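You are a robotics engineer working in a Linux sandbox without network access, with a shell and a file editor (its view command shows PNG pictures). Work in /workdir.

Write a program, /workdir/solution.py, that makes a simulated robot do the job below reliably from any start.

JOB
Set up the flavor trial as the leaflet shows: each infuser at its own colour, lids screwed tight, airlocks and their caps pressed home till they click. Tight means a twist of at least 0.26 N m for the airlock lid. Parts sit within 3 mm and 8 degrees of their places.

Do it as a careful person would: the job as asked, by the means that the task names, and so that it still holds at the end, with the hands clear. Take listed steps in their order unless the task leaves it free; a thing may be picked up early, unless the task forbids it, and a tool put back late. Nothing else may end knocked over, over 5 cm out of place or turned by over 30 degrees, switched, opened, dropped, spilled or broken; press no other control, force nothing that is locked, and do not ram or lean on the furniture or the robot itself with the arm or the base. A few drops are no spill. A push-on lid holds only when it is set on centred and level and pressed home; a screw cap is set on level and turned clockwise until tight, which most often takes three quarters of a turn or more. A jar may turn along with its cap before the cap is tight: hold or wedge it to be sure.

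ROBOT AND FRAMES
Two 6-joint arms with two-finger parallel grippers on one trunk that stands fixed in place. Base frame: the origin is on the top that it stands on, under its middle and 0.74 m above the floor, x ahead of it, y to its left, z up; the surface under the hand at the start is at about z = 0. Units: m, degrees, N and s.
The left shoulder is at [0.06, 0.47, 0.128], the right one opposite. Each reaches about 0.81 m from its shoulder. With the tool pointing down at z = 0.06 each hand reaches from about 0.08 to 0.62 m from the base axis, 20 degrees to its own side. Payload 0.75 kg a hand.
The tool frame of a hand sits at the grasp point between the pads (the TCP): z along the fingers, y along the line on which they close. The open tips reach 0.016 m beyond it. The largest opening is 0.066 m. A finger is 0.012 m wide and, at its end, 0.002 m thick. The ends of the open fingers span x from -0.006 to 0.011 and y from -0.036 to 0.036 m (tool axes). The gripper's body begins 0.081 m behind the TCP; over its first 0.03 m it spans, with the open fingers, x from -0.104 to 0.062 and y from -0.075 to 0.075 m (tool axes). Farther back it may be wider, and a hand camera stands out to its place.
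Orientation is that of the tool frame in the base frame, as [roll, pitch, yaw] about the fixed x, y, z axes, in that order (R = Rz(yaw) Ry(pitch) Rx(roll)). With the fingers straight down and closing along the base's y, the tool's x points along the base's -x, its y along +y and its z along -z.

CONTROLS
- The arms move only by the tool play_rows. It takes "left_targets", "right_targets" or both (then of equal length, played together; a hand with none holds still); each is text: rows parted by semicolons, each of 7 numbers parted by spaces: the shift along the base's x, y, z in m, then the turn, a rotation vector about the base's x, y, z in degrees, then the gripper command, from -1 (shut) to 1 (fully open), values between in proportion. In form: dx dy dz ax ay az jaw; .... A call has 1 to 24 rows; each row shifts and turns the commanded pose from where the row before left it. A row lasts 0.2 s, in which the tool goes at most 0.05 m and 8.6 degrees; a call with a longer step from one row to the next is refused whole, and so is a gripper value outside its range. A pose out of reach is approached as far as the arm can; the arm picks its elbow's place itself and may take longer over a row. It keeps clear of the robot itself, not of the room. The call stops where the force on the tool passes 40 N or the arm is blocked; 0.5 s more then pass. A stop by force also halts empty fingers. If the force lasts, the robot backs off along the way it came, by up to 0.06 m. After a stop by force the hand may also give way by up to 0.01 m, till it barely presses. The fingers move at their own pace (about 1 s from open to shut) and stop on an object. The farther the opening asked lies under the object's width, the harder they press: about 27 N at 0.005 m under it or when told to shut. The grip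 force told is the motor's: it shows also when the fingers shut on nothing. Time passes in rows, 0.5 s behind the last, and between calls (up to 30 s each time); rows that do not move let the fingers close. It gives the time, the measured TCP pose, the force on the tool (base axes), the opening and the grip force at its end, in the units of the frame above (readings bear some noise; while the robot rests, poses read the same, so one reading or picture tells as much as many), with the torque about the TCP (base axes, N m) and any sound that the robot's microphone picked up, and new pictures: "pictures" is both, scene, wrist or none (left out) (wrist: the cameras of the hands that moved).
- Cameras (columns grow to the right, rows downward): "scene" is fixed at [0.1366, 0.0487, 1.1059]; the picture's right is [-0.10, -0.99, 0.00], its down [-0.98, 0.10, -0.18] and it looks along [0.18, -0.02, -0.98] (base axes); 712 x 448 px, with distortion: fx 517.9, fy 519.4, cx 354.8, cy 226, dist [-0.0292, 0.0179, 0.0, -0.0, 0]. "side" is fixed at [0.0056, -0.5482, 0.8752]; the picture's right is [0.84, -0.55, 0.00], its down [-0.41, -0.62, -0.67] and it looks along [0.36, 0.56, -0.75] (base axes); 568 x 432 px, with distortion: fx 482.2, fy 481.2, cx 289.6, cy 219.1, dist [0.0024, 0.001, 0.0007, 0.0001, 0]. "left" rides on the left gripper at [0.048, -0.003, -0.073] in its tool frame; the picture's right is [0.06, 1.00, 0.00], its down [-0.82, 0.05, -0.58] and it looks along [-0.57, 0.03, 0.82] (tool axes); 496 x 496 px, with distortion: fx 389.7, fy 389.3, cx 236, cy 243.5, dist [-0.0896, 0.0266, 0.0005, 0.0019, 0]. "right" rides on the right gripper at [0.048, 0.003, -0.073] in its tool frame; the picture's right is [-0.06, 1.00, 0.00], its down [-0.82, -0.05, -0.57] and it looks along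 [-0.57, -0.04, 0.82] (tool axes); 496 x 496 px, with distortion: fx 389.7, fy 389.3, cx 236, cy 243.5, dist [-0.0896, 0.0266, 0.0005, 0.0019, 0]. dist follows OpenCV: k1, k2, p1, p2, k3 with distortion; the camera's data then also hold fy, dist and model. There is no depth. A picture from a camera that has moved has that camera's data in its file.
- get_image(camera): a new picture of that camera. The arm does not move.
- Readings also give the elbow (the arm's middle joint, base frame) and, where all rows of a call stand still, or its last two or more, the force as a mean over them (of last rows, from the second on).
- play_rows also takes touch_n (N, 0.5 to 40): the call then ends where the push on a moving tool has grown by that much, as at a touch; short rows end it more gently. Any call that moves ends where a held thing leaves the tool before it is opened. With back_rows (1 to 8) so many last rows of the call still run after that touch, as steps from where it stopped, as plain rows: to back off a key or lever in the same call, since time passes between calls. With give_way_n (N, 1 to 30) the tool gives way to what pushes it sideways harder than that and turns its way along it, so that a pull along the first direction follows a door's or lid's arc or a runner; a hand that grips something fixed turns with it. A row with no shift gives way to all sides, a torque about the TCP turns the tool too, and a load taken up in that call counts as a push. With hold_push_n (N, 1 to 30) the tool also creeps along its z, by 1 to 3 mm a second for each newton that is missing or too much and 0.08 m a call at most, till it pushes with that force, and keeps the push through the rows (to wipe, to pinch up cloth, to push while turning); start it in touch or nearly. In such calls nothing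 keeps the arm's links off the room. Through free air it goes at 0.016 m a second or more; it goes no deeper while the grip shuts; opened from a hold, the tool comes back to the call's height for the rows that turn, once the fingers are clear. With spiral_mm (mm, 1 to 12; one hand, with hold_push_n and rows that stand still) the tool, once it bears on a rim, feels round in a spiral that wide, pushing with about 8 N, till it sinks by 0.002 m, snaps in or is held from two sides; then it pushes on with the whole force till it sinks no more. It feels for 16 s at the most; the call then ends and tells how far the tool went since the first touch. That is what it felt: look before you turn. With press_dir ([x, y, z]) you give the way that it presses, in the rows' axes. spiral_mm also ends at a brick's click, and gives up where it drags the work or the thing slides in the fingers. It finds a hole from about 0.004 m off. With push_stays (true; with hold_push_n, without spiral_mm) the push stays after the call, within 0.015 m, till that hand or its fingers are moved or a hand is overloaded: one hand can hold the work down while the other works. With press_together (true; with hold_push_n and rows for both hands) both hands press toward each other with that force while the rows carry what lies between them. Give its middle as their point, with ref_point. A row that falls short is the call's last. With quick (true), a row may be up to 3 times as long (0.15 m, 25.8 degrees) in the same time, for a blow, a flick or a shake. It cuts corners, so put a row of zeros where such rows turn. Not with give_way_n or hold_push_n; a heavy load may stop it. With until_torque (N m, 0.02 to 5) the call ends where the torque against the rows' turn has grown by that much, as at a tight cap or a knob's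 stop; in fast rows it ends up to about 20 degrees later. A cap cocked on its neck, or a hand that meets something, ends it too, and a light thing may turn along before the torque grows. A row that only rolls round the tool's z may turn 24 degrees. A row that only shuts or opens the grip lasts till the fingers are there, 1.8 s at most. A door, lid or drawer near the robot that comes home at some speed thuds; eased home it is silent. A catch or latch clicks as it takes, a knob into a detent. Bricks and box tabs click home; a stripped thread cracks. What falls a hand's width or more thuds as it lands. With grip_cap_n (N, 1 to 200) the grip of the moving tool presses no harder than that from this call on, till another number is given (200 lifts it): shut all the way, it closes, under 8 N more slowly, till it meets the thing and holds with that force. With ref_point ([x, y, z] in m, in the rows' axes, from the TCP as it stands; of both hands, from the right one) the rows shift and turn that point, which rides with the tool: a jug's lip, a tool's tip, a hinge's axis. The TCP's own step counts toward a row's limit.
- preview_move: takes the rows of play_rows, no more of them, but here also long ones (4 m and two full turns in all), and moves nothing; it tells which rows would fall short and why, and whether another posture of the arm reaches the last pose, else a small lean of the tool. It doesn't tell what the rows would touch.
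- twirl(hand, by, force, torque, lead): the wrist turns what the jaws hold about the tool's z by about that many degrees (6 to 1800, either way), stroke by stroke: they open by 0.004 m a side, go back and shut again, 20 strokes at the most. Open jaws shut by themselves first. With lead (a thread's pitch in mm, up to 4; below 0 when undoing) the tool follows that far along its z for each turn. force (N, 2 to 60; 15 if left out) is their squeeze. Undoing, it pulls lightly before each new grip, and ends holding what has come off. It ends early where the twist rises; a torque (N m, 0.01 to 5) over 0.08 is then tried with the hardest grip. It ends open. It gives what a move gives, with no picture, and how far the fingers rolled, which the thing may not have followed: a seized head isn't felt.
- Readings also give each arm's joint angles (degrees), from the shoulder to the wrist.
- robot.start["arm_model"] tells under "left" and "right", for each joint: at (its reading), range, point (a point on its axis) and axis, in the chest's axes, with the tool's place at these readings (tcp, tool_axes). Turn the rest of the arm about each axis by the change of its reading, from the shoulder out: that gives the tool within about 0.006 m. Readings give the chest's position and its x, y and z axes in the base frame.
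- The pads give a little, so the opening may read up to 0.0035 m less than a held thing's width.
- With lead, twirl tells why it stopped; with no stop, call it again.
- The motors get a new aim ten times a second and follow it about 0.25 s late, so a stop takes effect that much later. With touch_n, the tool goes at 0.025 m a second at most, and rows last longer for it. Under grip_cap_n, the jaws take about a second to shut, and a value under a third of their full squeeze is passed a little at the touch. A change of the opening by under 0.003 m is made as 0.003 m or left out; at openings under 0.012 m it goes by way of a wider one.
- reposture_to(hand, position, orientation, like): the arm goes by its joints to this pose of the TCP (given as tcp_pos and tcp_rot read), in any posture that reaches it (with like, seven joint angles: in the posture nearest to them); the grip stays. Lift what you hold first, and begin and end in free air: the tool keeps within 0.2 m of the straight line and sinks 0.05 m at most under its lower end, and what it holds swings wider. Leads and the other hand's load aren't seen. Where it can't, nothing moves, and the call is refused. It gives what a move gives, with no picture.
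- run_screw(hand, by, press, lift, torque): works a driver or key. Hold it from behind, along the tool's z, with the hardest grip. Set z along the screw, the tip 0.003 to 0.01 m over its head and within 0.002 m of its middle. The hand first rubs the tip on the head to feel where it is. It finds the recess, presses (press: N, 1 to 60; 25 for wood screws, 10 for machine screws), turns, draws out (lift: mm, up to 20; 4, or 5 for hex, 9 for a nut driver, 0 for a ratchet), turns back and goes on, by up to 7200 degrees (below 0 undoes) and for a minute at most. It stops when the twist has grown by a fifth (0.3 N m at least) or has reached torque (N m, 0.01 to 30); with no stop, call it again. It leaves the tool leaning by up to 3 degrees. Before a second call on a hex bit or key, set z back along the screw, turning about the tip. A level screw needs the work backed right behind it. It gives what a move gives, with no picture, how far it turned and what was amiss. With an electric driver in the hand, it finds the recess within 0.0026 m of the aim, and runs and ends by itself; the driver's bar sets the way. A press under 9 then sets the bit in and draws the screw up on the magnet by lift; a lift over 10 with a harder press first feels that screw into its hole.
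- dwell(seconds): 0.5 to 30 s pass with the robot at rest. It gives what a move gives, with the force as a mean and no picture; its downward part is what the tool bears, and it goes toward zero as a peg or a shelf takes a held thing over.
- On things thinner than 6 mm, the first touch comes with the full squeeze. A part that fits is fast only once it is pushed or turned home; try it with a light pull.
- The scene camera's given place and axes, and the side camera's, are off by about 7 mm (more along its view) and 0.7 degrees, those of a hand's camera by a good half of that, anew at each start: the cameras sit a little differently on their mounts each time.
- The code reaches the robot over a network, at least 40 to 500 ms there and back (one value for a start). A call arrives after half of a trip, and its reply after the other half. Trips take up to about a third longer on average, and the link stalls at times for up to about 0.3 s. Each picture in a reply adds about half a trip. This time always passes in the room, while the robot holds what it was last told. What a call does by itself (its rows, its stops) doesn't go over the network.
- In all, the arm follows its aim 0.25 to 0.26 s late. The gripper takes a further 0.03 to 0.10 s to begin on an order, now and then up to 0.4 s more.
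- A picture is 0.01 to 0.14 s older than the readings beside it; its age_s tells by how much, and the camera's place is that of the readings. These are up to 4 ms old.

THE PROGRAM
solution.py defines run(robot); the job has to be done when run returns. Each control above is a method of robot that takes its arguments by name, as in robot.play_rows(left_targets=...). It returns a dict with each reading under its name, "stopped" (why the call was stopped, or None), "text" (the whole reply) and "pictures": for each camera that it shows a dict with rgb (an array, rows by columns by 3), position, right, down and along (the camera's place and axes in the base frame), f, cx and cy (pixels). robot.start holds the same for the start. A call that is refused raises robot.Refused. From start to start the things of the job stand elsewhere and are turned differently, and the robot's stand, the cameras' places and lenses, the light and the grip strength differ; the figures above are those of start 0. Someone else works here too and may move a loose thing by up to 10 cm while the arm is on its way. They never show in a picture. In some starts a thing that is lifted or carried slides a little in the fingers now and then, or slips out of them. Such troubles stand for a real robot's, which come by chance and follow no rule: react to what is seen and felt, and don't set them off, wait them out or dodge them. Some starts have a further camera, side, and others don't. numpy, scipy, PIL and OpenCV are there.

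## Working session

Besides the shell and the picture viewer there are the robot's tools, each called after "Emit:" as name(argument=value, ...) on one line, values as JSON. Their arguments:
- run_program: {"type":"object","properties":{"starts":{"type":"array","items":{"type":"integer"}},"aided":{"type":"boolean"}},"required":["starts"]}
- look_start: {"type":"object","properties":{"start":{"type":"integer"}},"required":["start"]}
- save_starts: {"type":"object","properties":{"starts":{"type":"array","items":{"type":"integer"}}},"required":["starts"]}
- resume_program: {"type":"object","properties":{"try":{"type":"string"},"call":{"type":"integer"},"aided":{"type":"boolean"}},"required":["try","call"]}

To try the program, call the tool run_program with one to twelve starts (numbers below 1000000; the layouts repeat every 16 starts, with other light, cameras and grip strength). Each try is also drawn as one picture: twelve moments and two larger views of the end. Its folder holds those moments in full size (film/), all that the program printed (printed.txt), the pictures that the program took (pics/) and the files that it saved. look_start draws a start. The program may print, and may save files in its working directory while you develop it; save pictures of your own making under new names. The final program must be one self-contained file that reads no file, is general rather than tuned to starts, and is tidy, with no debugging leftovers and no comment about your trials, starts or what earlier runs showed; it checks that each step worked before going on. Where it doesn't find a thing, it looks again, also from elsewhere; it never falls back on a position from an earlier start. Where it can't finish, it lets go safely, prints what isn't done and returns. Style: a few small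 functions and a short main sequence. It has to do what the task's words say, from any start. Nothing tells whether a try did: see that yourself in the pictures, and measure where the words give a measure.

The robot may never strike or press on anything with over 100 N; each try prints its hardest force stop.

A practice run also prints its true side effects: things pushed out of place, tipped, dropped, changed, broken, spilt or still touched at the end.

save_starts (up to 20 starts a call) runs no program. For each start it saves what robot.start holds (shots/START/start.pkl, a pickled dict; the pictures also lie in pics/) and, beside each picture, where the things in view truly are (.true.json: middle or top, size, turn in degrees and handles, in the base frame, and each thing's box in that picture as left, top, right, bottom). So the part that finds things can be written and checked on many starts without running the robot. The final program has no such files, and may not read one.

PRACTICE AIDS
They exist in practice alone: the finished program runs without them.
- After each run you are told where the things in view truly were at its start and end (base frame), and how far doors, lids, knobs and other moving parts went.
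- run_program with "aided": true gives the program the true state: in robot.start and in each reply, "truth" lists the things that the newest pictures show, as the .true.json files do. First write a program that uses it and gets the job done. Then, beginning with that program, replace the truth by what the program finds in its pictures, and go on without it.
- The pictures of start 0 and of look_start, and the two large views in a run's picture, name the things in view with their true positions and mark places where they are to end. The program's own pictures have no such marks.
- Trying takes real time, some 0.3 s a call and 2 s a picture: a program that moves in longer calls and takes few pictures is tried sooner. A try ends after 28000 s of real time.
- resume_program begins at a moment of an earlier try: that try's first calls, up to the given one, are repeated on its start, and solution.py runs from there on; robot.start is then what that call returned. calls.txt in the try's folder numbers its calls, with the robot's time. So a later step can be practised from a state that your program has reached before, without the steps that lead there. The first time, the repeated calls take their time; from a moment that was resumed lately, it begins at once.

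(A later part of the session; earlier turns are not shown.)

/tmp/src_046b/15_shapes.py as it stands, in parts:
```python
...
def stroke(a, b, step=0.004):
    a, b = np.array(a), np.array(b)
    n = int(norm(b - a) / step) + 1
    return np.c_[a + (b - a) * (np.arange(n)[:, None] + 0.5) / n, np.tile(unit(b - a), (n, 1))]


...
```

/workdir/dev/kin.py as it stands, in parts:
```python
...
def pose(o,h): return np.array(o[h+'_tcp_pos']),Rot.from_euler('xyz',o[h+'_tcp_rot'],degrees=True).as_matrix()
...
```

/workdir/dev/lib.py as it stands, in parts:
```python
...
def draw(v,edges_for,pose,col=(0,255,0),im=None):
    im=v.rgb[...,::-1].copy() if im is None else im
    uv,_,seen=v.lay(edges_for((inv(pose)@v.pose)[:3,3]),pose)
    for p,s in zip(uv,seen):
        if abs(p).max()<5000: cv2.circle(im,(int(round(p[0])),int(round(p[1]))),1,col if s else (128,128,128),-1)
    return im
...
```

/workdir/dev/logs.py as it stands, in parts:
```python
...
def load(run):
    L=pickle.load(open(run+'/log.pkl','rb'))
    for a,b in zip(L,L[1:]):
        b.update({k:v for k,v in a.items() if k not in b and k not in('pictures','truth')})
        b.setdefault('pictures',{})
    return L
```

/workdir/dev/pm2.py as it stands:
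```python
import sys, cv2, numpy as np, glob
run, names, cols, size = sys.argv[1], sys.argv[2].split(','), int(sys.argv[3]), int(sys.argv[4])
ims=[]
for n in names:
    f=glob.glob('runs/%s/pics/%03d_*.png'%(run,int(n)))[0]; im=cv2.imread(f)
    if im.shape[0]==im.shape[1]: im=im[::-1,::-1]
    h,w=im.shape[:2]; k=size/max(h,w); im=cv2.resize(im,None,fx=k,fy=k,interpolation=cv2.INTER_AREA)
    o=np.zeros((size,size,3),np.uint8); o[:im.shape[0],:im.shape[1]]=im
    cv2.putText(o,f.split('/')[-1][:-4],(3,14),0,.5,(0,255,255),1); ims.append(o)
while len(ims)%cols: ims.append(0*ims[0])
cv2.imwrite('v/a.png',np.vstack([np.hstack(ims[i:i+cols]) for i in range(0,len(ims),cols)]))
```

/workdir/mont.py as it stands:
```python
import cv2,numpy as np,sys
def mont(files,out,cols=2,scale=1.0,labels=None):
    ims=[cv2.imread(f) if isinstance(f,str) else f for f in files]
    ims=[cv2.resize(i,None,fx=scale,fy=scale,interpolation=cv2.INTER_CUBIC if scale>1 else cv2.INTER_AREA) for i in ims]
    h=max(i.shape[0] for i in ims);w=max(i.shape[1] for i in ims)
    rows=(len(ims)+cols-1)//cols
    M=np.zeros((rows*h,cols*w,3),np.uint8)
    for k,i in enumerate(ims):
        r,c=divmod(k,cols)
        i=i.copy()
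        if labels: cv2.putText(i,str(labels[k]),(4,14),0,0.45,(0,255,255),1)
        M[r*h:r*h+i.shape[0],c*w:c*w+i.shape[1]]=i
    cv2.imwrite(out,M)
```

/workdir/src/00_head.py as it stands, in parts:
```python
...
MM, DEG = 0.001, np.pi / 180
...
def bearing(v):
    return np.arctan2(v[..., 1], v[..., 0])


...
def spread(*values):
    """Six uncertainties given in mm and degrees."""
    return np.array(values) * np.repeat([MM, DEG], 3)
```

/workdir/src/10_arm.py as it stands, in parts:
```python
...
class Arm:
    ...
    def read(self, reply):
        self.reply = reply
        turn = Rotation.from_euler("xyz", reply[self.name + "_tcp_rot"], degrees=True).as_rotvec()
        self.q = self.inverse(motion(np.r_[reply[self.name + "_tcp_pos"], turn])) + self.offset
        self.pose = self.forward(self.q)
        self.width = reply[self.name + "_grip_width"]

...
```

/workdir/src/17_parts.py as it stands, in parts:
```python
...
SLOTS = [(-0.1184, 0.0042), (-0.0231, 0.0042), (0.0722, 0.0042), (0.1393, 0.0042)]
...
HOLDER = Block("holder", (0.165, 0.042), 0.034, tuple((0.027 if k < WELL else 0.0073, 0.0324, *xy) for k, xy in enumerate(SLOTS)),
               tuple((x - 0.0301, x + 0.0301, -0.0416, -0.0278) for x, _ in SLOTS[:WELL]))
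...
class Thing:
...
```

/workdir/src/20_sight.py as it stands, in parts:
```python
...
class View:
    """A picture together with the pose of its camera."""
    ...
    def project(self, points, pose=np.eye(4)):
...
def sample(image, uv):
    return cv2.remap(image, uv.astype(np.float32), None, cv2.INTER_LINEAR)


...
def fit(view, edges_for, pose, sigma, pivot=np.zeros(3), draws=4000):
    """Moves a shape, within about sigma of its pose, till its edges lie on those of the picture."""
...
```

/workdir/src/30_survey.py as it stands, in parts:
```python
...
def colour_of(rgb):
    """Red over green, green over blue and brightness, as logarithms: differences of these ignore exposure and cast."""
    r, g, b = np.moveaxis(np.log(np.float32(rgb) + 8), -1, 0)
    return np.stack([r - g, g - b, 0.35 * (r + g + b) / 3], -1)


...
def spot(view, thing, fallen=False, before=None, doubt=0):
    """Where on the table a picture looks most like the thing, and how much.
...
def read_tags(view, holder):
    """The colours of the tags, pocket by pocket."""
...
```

```bash
cd /workdir && cat src/45_plan.py src/50_skills.py
```

```text
# ---------------------------------------------------------------- choosing how to take and put

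STANDOFF = 0.055
TURNS = DEG * np.arange(0, 360, 10)
# How far the hand may lean from a part's axis (degrees), and what that costs.
STANDING_TILTS = {0: 0, -12: 0.2, 12: 0.4, -24: 1, 24: 1.5, -36: 3, 36: 3.5, 46: 6}
THERMOMETER_TILTS = {16: 0, 8: 0.5, 24: 1, 30: 6}    # these show both ends of its scale, and so how it has swivelled
LYING_TILTS = {-42: 0, -55: 1, -70: 3, 55: 4, 70: 6, -90: 6, 90: 7, -110: 8, 110: 8, -130: 9, 130: 9}
CLUMSY = {(JAR, -36), (LID, 36), (LID, 46), (BODY, -90), (BODY, 90)}    # held so, a part can be moved but hardly lined up by sight
DETOUR, HOPELESS = 7.0, 80.0
PEEKS = MM * np.array(list(product(range(-130, 60, 10), range(0, 80, 10), (18, 30, 42))))


@dataclass
class Move:
    cost: float
    part: Thing
    slot: int
    arm: Arm = None
    take: np.ndarray = None    # the tool's pose at the part
    opening: float = WIDEST
    direct: bool = False       # whether it goes straight to its slot, without a stop on the table


def grasp_of(kind, tilt, hold):
    """The tool's pose in the frame of a part that it holds."""
    return shift(z=hold) @ leaning(0, tilt * DEG) @ shift(-PAD, 0, -kind.depth)


def opening_for(kind, gap=0.008):
    return min(2 * (kind.radius + gap), WIDEST)


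def peek_pose(kind, grasp):
    """A near pose of the tool, in the frame of the part when home, from which its camera sees past the part to its place, or None."""
    def pixels(points):
        p = apply(inv(usual @ CAMERA), points)
        return 50 + 83 * p[..., :2] / p[..., 2:]

    usual = grasp_of(kind, 6 * round(np.arctan2(grasp[0, 2], -grasp[2, 2]) / DEG / 6), kind.hold)
    sight = np.ones((100, 100), np.uint8)
    for shape in (kind.outline(), *apply(usual, finger_outlines(2 * kind.radius))):
        cv2.fillConvexPoly(sight, cv2.convexHull(pixels(shape).astype(np.int32)), 0)
    seen = sample(sight, pixels(ring(GOES_ON.get(kind, JAR).radius, 0)[::2, :3] - PEEKS[:, None])).mean(1)
    best = np.argmin(norm(PEEKS) - 0.2 * seen)
    return shift(*PEEKS[best]) @ shift(z=kind.entry - kind.seat) @ grasp if seen[best] > 0.3 else None


def work_cost(bench, arm, poses, opening, solids, bound=np.inf, load=None):
    """What it costs to be at each of these poses, at the last one with a load: strain of the arm and want of room."""
    cost = max(arm.strain(pose) for pose in poses)
    if cost >= bound:
        return np.inf
    balls = [arm.balls(pose, opening) for pose in poses[:-1]] + [arm.balls(poses[-1], opening, load)]
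    lowest = min(points[:, 2].min() for points, _ in balls)
    return cost + excess(-min(bench.room(each, solids, -0.009) for each in balls), -0.012, 0.004) + excess(-lowest, 0, 0.002)


def best_turn(bench, arm, poses_at, opening, solids, turns=TURNS, load=None):
    """The cheapest turn about a part's axis, and its cost. Staying as the hand is now has a small advantage."""
    best = np.inf, None
    for turn in turns:
        poses = poses_at(turn)
        change = min(angle_between(poses[0], arm.pose) / (8 * DEG), 1) * 0.8 + 0.2 * abs(arm.inverse(poses[0])[5]) / np.pi
        cost = change + work_cost(bench, arm, poses, opening, solids, best[0] - change, load)
        best = (cost, turn) if cost < best[0] else best
    return best


def plan(bench, part, slot, direct=False):
    """The best way to take a part that is meant for a slot, or (slot None) for a better place on the table."""
    kind, moves = part.kind, [Move(HOPELESS, part, slot)]
    around_part, around_place = bench.solids([part, *bench.stack(part.slot)]), bench.solids([part, *bench.stack(slot)])
    standing, upside_down = part.pose[2, 2] > 0.9, part.pose[2, 2] < -0.9
    holds = [kind.hold] * (not upside_down) + [kind.height / 2] * (not standing and not direct)
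    tilts = LYING_TILTS if not standing else THERMOMETER_TILTS if kind is THERMOMETER else STANDING_TILTS
    for hold, (tilt, awkward), arm in product(holds, tilts.items(), bench.arms):
        grasp, takes, awkward = grasp_of(kind, tilt, hold), [], awkward + 8 * (hold != kind.hold)
        if awkward > min(move.cost for move in moves):
            continue
        for opening, cramped in {opening_for(kind, 0.0045): 1.5, opening_for(kind): 0}.items():
            cost, turn = best_turn(bench, arm, lambda t: [part.pose @ spin(t) @ grasp @ shift(z=-z) for z in (0, STANDOFF / 2, STANDOFF)], opening, around_part)
            takes.append((cost + cramped + awkward, opening, turn))
        cost, opening, turn = min(takes)
        if cost < np.inf:
            take = part.pose @ spin(turn) @ grasp
            if slot is not None and hold == kind.hold and (kind, tilt) not in CLUMSY:
                moves.append(Move(cost + plan_put(bench, arm, kind, grasp, slot, around_place)[0], part, slot, arm, take, opening, True))
            if not direct and part.stops < 8 and not (standing and kind is THERMOMETER):
                moves.append(Move(cost - 0.7 * awkward + DETOUR + part.stops, part, slot, arm, take, opening))
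    return min(moves, key=lambda move: move.cost)


def plan_put(bench, arm, kind, grasp, slot, solids):
    """The cost of bringing a held part to its slot, and the best turn about its axis for that (None if there is no way)."""
    tool, peek = shift(z=kind.release - kind.seat) @ grasp, peek_pose(kind, grasp)
    if peek is None:
        return np.inf, None
    poses = np.array([tool, tool @ shift(z=-STANDOFF), peek])
    place, load = bench.place(kind, slot), apply(inv(grasp), kind.outline())
    return best_turn(bench, arm, lambda t: place @ spin(t) @ poses, opening_for(kind), solids, load=load)


def plan_stop(bench, arm):
    """Where and how to put the held part down so that it is easy to take on to the holder: the part's pose."""
    part, kind, solids = arm.held, arm.held.kind, bench.solids()
    spots = np.array([(x, y, 0.02) for x in np.arange(0.1, 0.52, 0.02) for y in np.arange(-0.24, 0.25, 0.02)])
    rooms = np.array([min(bench.room((p[None], np.zeros(1)), solids, -1), 0.075) - 0.1 * abs(p[1]) for p in spots])
    options = []
    for _ in range(4):
        at = spots[rooms.argmax()]
        rooms[norm(spots - at) < 0.06] = -1
        for tilt, heading in [(0, 0)] * (0 in kind.tilts) + [(90, heading) for heading in TURNS[::3]]:
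            rest = resting(kind, shift(*at[:2]) @ spin(heading), tilt)
            cost, turn = best_turn(bench, arm, lambda t: [rest @ spin(t) @ arm.grasp @ shift(z=-z) for z in (0, STANDOFF)],
                                   opening_for(kind), solids, TURNS[::18] if tilt else TURNS)
            if cost < min([40, *(option[0] for option in options)]):
                onward = plan(bench.foresee(kind), Thing(kind, part.look, rest), WELL if kind is THERMOMETER else 1, direct=True)
                options.append((cost + min(onward.cost, 40) + 5 * (tilt > min(kind.tilts)), rest @ spin(turn)))
    if not options:
        raise Mishap(f"there is no room to put the {kind.name} down")
    return min(options, key=lambda option: option[0])[1]


def next_move(bench, kind):
    """Pairs the loose parts of a kind with their slots, and gives the easiest of these moves."""
    loose = sorted((part for part in bench.parts if part.kind is kind and part.slot is None), key=lambda part: part.middle()[1, 3])
    free = [slot for slot in ([WELL] if kind is THERMOMETER else range(WELL)) if all(part.kind is not kind for part in bench.stack(slot))]
    slots = [bench.tags.index(part.look) for part in loose] if kind is INFUSER else sorted(free, key=lambda slot: bench.place(kind, slot)[1, 3])
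    return min((plan(bench, part, slot) for part, slot in zip(loose, slots)), key=lambda move: move.cost - (move.slot == 1))


# ---------------------------------------------------------------- taking and putting

def pick_up(bench, move):
    """Looks at the part from close by till the plan holds, closes on it and checks the grip. Gives the final plan."""
    part, kind = move.part, move.part.kind
    for replans in (2, 1, 0):
        if (arm := move.arm) is None:
            part.slot = part.pose = None
            raise Mishap(f"the {kind.name} is out of reach")
        arm.opening, seen = move.opening, part.middle()
        bench.travel(arm, move.take @ shift(z=-STANDOFF))
        if not bench.examine(arm.view(), part, 8):
            raise Mishap(f"the {kind.name} is not where it was")
        if replans:
            move, seen = plan(bench, part, move.slot), part.middle()
        if move.arm is arm and apart(arm.pose, move.take @ shift(z=-STANDOFF)) < 0.015 and angle_between(arm.pose, move.take) < 12 * DEG:
            break
    arm.opening, short = move.opening, shift(z=kind.hold + kind.depth - kind.height - 0.02)
    line_up(arm, move.take @ short, 1.2 * MM)
    if not bench.examine(arm.view(), part, 3, either_way=True) or angle_between(part.pose, seen) > 12 * DEG:
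        raise Mishap(f"the {kind.name} does not lie as it seemed")
    take = shift(*(part.middle() - seen)[:3, 3]) @ move.take
    if apart(take, move.take) > 0.003:
        line_up(arm, take @ short, 1.2 * MM)
    reach_in(arm, take)
    arm.grip(0)
    arm.held, arm.grasp, part.slot = part, squared(inv(part.pose) @ arm.pose), None
    check_grip(arm)
    return move


def line_up(arm, pose, within=0.7 * MM):
    """Brings the tool exactly to a pose close by."""
    arm.aim = arm.q
    arm.go(arm.line(shift(z=0.006) @ pose))
    arm.settle(pose, within)


def reach_in(arm, pose):
    """Brings the open fingers round a part."""
    arm.go(arm.line(pose, 0.01))
    if 0.003 < (inv(arm.pose) @ pose)[2, 3] < 0.008:
        arm.aim = arm.q
        arm.go(arm.line(pose, 0.01))
    if (inv(arm.pose) @ pose)[2, 3] > 0.004:
        arm.blocked()


def untwisted(grasp):
    """The same grasp with the round part turned about its axis so that the fingers close along its y."""
    return spin(np.pi / 2 - bearing(grasp[:3, 1])) @ grasp


def squared(grasp):
    """The grasp that the pads make of it: they bring the part to their middle, with its axis across their line."""
    grasp = untwisted(grasp)
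    return shift(grasp[0, 3], 0, grasp[2, 3]) @ pitch(np.arctan2(grasp[0, 2], grasp[2, 2]))


def holding(arm):
    return 1.4 * arm.held.kind.radius < arm.width < 2 * arm.held.kind.radius + 0.002


def check_grip(arm):
    if not holding(arm):
        raise Slip(f"the {arm.held.kind.name} is not between the fingers as it should be")


def see_held(arm, view):
    """Measures how the part lies in the fingers. Tells whether it is seen there."""
    def within(slide, swivel):
        return fit(view, kind.edges, arm.pose @ inv(grasp), spread(slide, 0.7, slide, 0.7, swivel, 0.01), apply(grasp, [PAD, 0, kind.depth]))

    part, kind, grasp = arm.held, IN_HAND.get(arm.held.kind, arm.held.kind), squared(arm.grasp)
    check_grip(arm)
    found = within(2, 7 if part.kind is BODY else 3)
    if (found.match < kind.least or kind in (JAR, THERMOMETER)) and (slid := within(6, 9)).match > found.match + 0.06:
        found = slid
    seen = found.match > kind.least * (0.6 if kind.glass else 1)
    if seen:
        part.pose, arm.grasp = found.pose, untwisted(inv(found.pose) @ arm.pose)
    return seen


def see_place(bench, view, kind, slot):
    """Measures where a part of this kind has to go: its pose when it is home, or None if that place is not seen."""
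    seated = [part for part in bench.parts if part.slot is not None]
    at = np.array([*SLOTS[slot], HOLDER.height])
    found = fit(view.without(seated), HOLDER.edges, bench.holder.pose, spread(3, 3, 1.5, 0.2, 0.2, 0.7), at)
    place = shift(*apply(found.pose, [*SLOTS[slot], kind.seat]))
    if found.match < HOLDER.least or found.seen < 0.05:
        place = bench.place(kind, slot)
        if kind not in GOES_ON:
            return None
    else:
        bench.holder.pose = on_table(found.pose)
    if kind not in GOES_ON:
        return place
    base = next(part for part in bench.stack(slot) if part.kind is GOES_ON[kind])
    found = see_in_stack(view, base.kind, shift(z=base.kind.seat - kind.seat) @ place, 0.8)
    if found is None:
        return None
    base.pose = found.pose
    return shift(z=kind.seat - kind.entry) @ shift(*apply(found.pose, [0, 0, kind.entry - base.kind.seat]))


def see_in_stack(view, kind, pose, rise):
    """Fits a part of a stack, which may have rocked in its pocket. Gives None if it is not there."""
    shape = IN_STACK.get(kind, kind)
    found = fit(view, shape.edges, pose, spread(1.5, 1.5, rise, 1.5, 1.5, 0.01), UP * (0.03 - kind.seat))
    if kind is BODY and fit(view, CUP.edges, found.pose, spread(0.3, 0.3, 1.2, 0.5, 0.5, 0.01), draws=300).match < CUP.least:
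        return None
    return found if found.match > shape.least and found.seen > 0.2 else None


def put_in(bench, arm, slot):
    """Lines the held part up with its place by sight, lowers it into it and lets go."""
    part, kind = arm.held, arm.held.kind
    turn = plan_put(bench, arm, kind, squared(arm.grasp), slot, bench.solids(bench.stack(slot)))[1]
    if turn is None:
        raise Mishap(f"the {kind.name}'s place is out of reach")
    bench.travel(arm, bench.place(kind, slot) @ spin(turn) @ peek_pose(kind, arm.grasp))
    view = arm.view()
    if not see_held(arm, view):
        raise Mishap(f"the {kind.name} is not seen in the fingers")
    seat = see_place(bench, view.without([part], 5), kind, slot)
    if seat is None:
        arm.blocked(f"the {kind.name}'s place is not seen")
    with suppress(Slip):
        feel_in(arm, seat @ spin(turn))
    part.slot, part.pose = slot, seat
    let_go(arm)
    check_seat(arm.view(), part)
    part.done = arm.clicked or kind not in FASTENINGS


def feel_in(arm, seat):
    """Lowers the held part till it is seen to be in. Where it meets a rim, it hops on along a spiral."""
    kind, first = arm.held.kind, arm.grasp
    for k in range(18):
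        if angle_between(arm.grasp, first) > 20 * DEG:
            break
        aside, inside = (0.0005 + 0.009 * kind.hold) * k**0.6, kind.inside + 0.15 * MM * k
        grasp, seated = arm.grasp, seat @ shift(aside * np.cos(2.4 * k), aside * np.sin(2.4 * k)) @ arm.grasp
        lower(arm, seated, kind)
        if see_held(arm, arm.view()) and apply(inv(seat) @ arm.held.pose, ring(2 * kind.radius, kind.seat)[:, :3])[:, 2].max() < inside:
            return
        arm.aim, arm.grasp = arm.q, grasp
        arm.go(arm.line(shift(z=kind.entry + 0.009 - kind.seat) @ seated))
        see_held(arm, arm.view())
    arm.blocked(f"the {kind.name} does not go in")


def lower(arm, seated, kind):
    """Takes the held part down through the entry of its place in short steps, till it is there or rests on something."""
    def at(height):
        return shift(z=height - kind.seat) @ seated

    arm.clicked, height, free_lag = False, kind.entry + 0.005, np.inf
    line_up(arm, at(height))
    while True:
        lag = (arm.pose - at(height))[2, 3]
        free_lag = np.clip(lag, 0, free_lag)
        if height + lag < kind.release + 0.001 or lag > free_lag + 0.004:
            return
        height -= 0.0035
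        arm.go(arm.line(at(height), 0.003))


def let_go(arm):
    """Eases off, opens and draws back along the fingers."""
    part, arm.held = arm.held, None
    arm.relax()
    arm.grip(opening_for(part.kind))
    if part.kind is BELL and part.slot is not None:
        come_out_of_cup(arm)
    if part.kind is LID and part.slot is not None:
        come_off_lid(arm)
    arm.go(arm.line(arm.pose @ shift(z=-STANDOFF)))


def come_out_of_cup(arm):
    """Fingers that cannot open round a bell have their tips inside the body and would lift the stack. They close and rise first."""
    for _ in range(3):
        if arm.width < opening_for(BELL) - 0.0015:
            arm.grip(opening_for(BELL, -0.001))
            arm.go(arm.line(shift(z=0.008) @ arm.pose))
            arm.grip(opening_for(BELL))


def come_off_lid(arm):
    """A lid may cling to one of the open pads and would be lifted with it. Sliding the fingers down a little frees it."""
    aside = 0
    for _ in range(4):
        arm.go(arm.line(shift(z=-0.003) @ arm.forward(arm.aim) @ shift(y=aside / 2)))
        found = fit(arm.view(), LID.edges, shift(z=0.003) @ arm.pose @ inv(squared(arm.grasp)), spread(2, 2.5, 3, 2, 2, 0.01))
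        aside = apply(inv(arm.pose) @ found.pose, UP * LID.hold)[1]
        if abs(aside) < 0.0033:
            break


def check_seat(view, part):
    """Makes sure that a part is in its place and stands straight there."""
    kind, seat = part.kind, part.pose
    found = see_in_stack(view, kind, *((shift(z=0.003) @ seat, 3) if kind is LID else (seat, 1.2)))
    tipped = fit_tipped(view, CLOSE_UP.get(kind, kind), seat)
    if tipped.match > 0.15 + (found.match if found else kind.least) and (askew(tipped.pose) or not found):
        found = tipped
    if found is None:
        part.slot = part.pose = None
        raise Mishap(f"the {kind.name} did not stay in its place")
    part.pose = found.pose
    if askew(part.pose):
        raise Mishap(f"the {kind.name} sits askew")


def set_down(bench, arm):
    """Puts the held part on the table."""
    part, rest = arm.held, plan_stop(bench, arm)
    bench.travel(arm, shift(z=0.025) @ rest @ arm.grasp)
    see_held(arm, arm.view())
    line_up(arm, shift(z=0.01) @ rest @ arm.grasp, 0.002)
    arm.go(arm.line(shift(z=-0.001) @ rest @ arm.grasp, 0.004))
    part.pose, part.stops = rest, part.stops + 1
    let_go(arm)


def carry(bench, move):
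    move = pick_up(bench, move)
    if move.direct:
        put_in(bench, move.arm, move.slot)
    else:
        set_down(bench, move.arm)


# ---------------------------------------------------------------- screwing and pressing

TIGHT = 0.3    # N m beyond the friction of wrist and thread; the job asks for 0.26


def stand_over(bench, part, grasps, opening, roll=None):
    """Brings a hand over a part of a stack and looks at it. Gives the arm, the easiest grasp and the part's pose, taken as upright."""
    solids, place, options = bench.solids(bench.stack(part.slot)), bench.place(part.kind, part.slot), []
    for arm, grasp in product(bench.arms, grasps):
        cost, turn = best_turn(bench, arm, lambda t: [place @ spin(t) @ grasp], opening, solids)
        if turn is not None:
            options.append((cost + 10 * arm.span(place @ spin(turn) @ grasp) + 100 * (1 + grasp[2, 2]), turn, arm, grasp))
    if not options:
        raise Mishap(f"the {part.kind.name} is out of reach")
    _, turn, arm, grasp = min(options, key=lambda option: option[0])
    if roll is not None:
        turn += arm.sign * arm.inverse(place @ spin(turn) @ grasp)[5] - roll
    arm.opening = max(opening, 0.05)
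    bench.travel(arm, arm.raised(place @ spin(turn) @ grasp, place[2, 3] + part.kind.height + 0.04))
    part.pose = place
    check_seat(arm.view(), part)
    return arm, grasp, shift(*apply(part.pose, UP * grasp[2, 3])) @ shift(z=-grasp[2, 3]) @ spin(turn)


def screw_down(bench, lid):
    """Runs the lid down its thread in long strokes. To tighten it, the jar is leant till it wedges in its pocket."""
    running = []
    for finishing in (False, False, True, False, True):
        arm, grasp, pose = stand_over(bench, lid, [shift(z=0.018) @ leaning(0)], WIDEST, -155 * DEG)
        line_up(arm, shift(z=0.02) @ pose @ grasp, 1.2 * MM)
        reach_in(arm, pose @ grasp)
        arm.grip(0, 200 if finishing else 20)
        arm.held, arm.grasp = lid, grasp
        check_grip(arm)
        if finishing:
            lid.done = tighten(arm, pose, bench.holder.pose[:3, 1], np.median(running[:5])) > TIGHT
        else:
            running += [twist(arm, pose, 61 * DEG) for _ in range(5)]
        let_go(arm)
        if lid.done:
            return
    raise Mishap("the lid does not get tight")


def tighten(arm, centre, axis, friction):
    """Leans the stack about an axis, step by step, while turning its lid, and sets it upright again. Gives the largest twist."""
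    most = 0
    for lean in np.arange(4.5, 9.1, 0.75) * DEG:
        most = max(most, twist(arm, centre, 7 * DEG, lean * axis) - friction)
        if most > 1.3 * TIGHT:
            break
    twist(arm, centre, 7 * DEG)
    return most


def twist(arm, centre, angle, lean=np.zeros(3)):
    """Turns the held lid clockwise, bearing on it lightly, with its stack leant by a rotation vector. Gives the wrist's torque."""
    upright = shift(*centre[:2, 3], arm.pose[2, 3]) @ leaning(bearing(-arm.forward(arm.aim)[:3, 0]) - angle)
    q = arm.inverse(motion(np.r_[0, 0, 0, lean], np.r_[centre[:2, 3], 0.02]) @ upright) + arm.leaning_on(5 * -UP)
    arm.go([np.r_[q[:5], roll] for roll in np.linspace(arm.aim[5], q[5], int(angle / (6.5 * DEG)) + 2)[1:]])
    return -arm.pose[:3, 2] @ arm.reply[arm.name + "_moment"]


def press_home(bench, part):
    """Presses straight down, harder and harder, till the part snaps in. A body is pressed on the tube in its mouth."""
    opening, sunk = (0.0, 0.006) if part.kind is BODY else (0.012, 0)
    tips = [shift(z=part.kind.height - sunk) @ leaning(0, tilt * DEG) @ shift(-PAD, 0, -0.015) for tilt in (0, -8, 8)]
    arm, grasp, pose = stand_over(bench, part, tips, opening)
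    arm.grip(opening)
    arm.clicked = False
    line_up(arm, shift(z=sunk + 0.005) @ pose @ grasp)
    arm.go(arm.line(shift(z=0.001) @ pose @ grasp, 0.004))
    for force in range(8, 50, 5):
        rise = (arm.pose - pose @ grasp)[2, 3]
        if rise < -0.006 or arm.play([arm.inverse(shift(z=rise) @ pose @ grasp) + arm.leaning_on(force * -UP)] * 2) or arm.clicked:
            break
    part.done = arm.clicked
    arm.relax()
    arm.go(arm.line(shift(z=sunk + 0.02) @ arm.pose))
    if not part.done:
        raise Mishap(f"the {part.kind.name} did not click")


FASTENINGS = {LID: screw_down, BODY: press_home, CAP: press_home}
```

```bash
cd /workdir && cat > dev/t328.py <<'E'
exec(open('/workdir/dev/lib.py').read())
np.set_printoptions(precision=3)
def pic(run,name):
    p=json.load(open(f'/workdir/runs/{run}/pics/{name}.json')); p['rgb']=cv2.imread(f'/workdir/runs/{run}/pics/{name}.png')[...,::-1].copy(); return p
if __name__=='__main__':
    v=View(pic('068_start328','008_scene'))
    h=Thing(HOLDER,'edges'); s,p=spot(v,h); f=fit(v,HOLDER.edges,p,spread(4,4,0.1,0.01,0.01,2)); print(s,f.match,f.pose[:3,3],bearing(f.pose[:3,0])/DEG)
    print(read_tags(v,f.pose))
    def colour(x,y):
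        line = stroke((x - 0.02, y, HOLDER.height), (x + 0.02, y, HOLDER.height))[:, :3]
        return np.median(colour_of(sample(v.rgb, v.project(line, f.pose)[None])[0]), 0)[:2], np.median(sample(v.rgb, v.project(line, f.pose)[None])[0],0)
    for x,_ in SLOTS[:3]: print(colour(x,0.0365),colour(x,-0.0347))
    cv2.imwrite('v/a.png',cv2.resize(draw(v,HOLDER.edges,f.pose)[190:350,270:460],None,fx=5,fy=5))
E
timeout 200 python3 dev/t328.py; ls runs/068_start328/pics/*.png | xargs -n1 basename | sort -n | tr '\n' ' '
```

```text
0.6190345 0.5726717836368158 [ 0.337  0.019 -0.   ] -91.3892959569616
('green', 'purple', 'yellow')
(array([0.079, 0.288], dtype=float32), array([255., 235., 175.])) (array([0.   , 0.257], dtype=float32), array([255., 255., 195.]))
(array([0.071, 0.274], dtype=float32), array([255., 237., 178.])) (array([ 0.268, -0.23 ], dtype=float32), array([230., 174., 220.]))
(array([0.063, 0.242], dtype=float32), array([255., 239., 186.])) (array([-0.178,  0.267], dtype=float32), array([209., 252., 191.]))
000_left.png 000_right.png 000_scene.png 000_side.png 008_scene.png 012_left.png 015_left.png 019_left.png 022_left.png 026_left.png 030_left.png 034_left.png 043_right.png 047_right.png 051_right.png 054_right.png 058_right.png 063_right.png 067_right.png 072_scene.png 077_left.png 080_left.png 084_scene.png 087_left.png 091_left.png 094_left.png 098_left.png 101_left.png 105_left.png 108_left.png 114_left.png 124_left.png 126_left.png 142_left.png 146_left.png 150_left.png 153_left.png 158_left.png 175_left.png 179_left.png 182_left.png 187_left.png 200_scene.png 201_scene.png 204_left.png 207_left.png 214_left.png 219_left.png 231_left.png 233_left.png 245_left.png 247_left.png 258_left.png 260_left.png 272_left.png 274_left.png 291_left.png 295_left.png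 298_left.png 303_left.png 308_left.png 323_left.png 327_left.png 330_left.png 334_left.png 340_left.png 353_left.png 357_left.png 360_left.png 366_left.png 371_left.png 387_left.png 391_left.png 397_right.png 402_right.png 407_right.png 418_right.png 422_right.png 424_right.png 429_right.png 443_right.png 449_right.png 467_right.png 472_right.png 487_right.png 492_right.png 498_right.png 503_right.png 514_right.png 518_right.png 520_right.png 528_left.png 541_left.png 547_left.png 560_left.png 565_left.png 580_left.png 585_left.png 590_left.png 597_left.png 607_left.png 611_left.png 613_left.png 617_left.png 632_left.png 637_left.png 650_left.png 656_left.png 671_left.png 675_left.png 681_left.png 689_left.png 697_left.png 699_left.png 706_left.png 708_left.png 716_left.png 718_left.png 727_left.png 729_left.png 741_left.png 745_left.png 752_right.png 772_left.png 778_left.png 784_left.png 794_left.png 796_left.png 808_left.png 812_left.png 816_left.png 833_left.png 836_left.png 839_left.png 846_left.png 857_left.png 862_left.png 868_left.png 877_left.png 881_left.png 884_left.png 899_left.png 905_left.png 910_left.png 922_left.png 926_left.png 932_right.png 939_right.png 945_right.png 956_right.png 960_right.png 967_left.png 973_scene.png 974_scene.png 977_left.png 980_left.png 985_scene.png 986_scene.png 989_left.png 992_left.png 998_scene.png 999_scene.png 1002_left.png 1005_left.png 1009_left.png 1015_scene.png 1016_scene.png 1019_right.png 1022_right.png 1028_scene.png 1029_scene.png 1033_left.png 1039_right.png 1042_right.png 1048_left.png 1053_right.png 1056_right.png 1062_scene.png 1063_scene.png 1066_right.png 1072_left.png 1078_right.png 1081_right.png 1086_scene.png 1087_scene.png 1091_left.png 1097_right.png 1100_right.png 1106_left.png 1111_right.png 
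```

```bash
cd /workdir && python3 dev/pm2.py 068_start328 77,80,87,91,94,98,101,105,108,967,977,980,989,992,1002,1005,1009,1019,1022,1033,1039,1042,1048,1053,1056,1066,1072,1078,1081,1091 6 250
```

```text
(no output)
```

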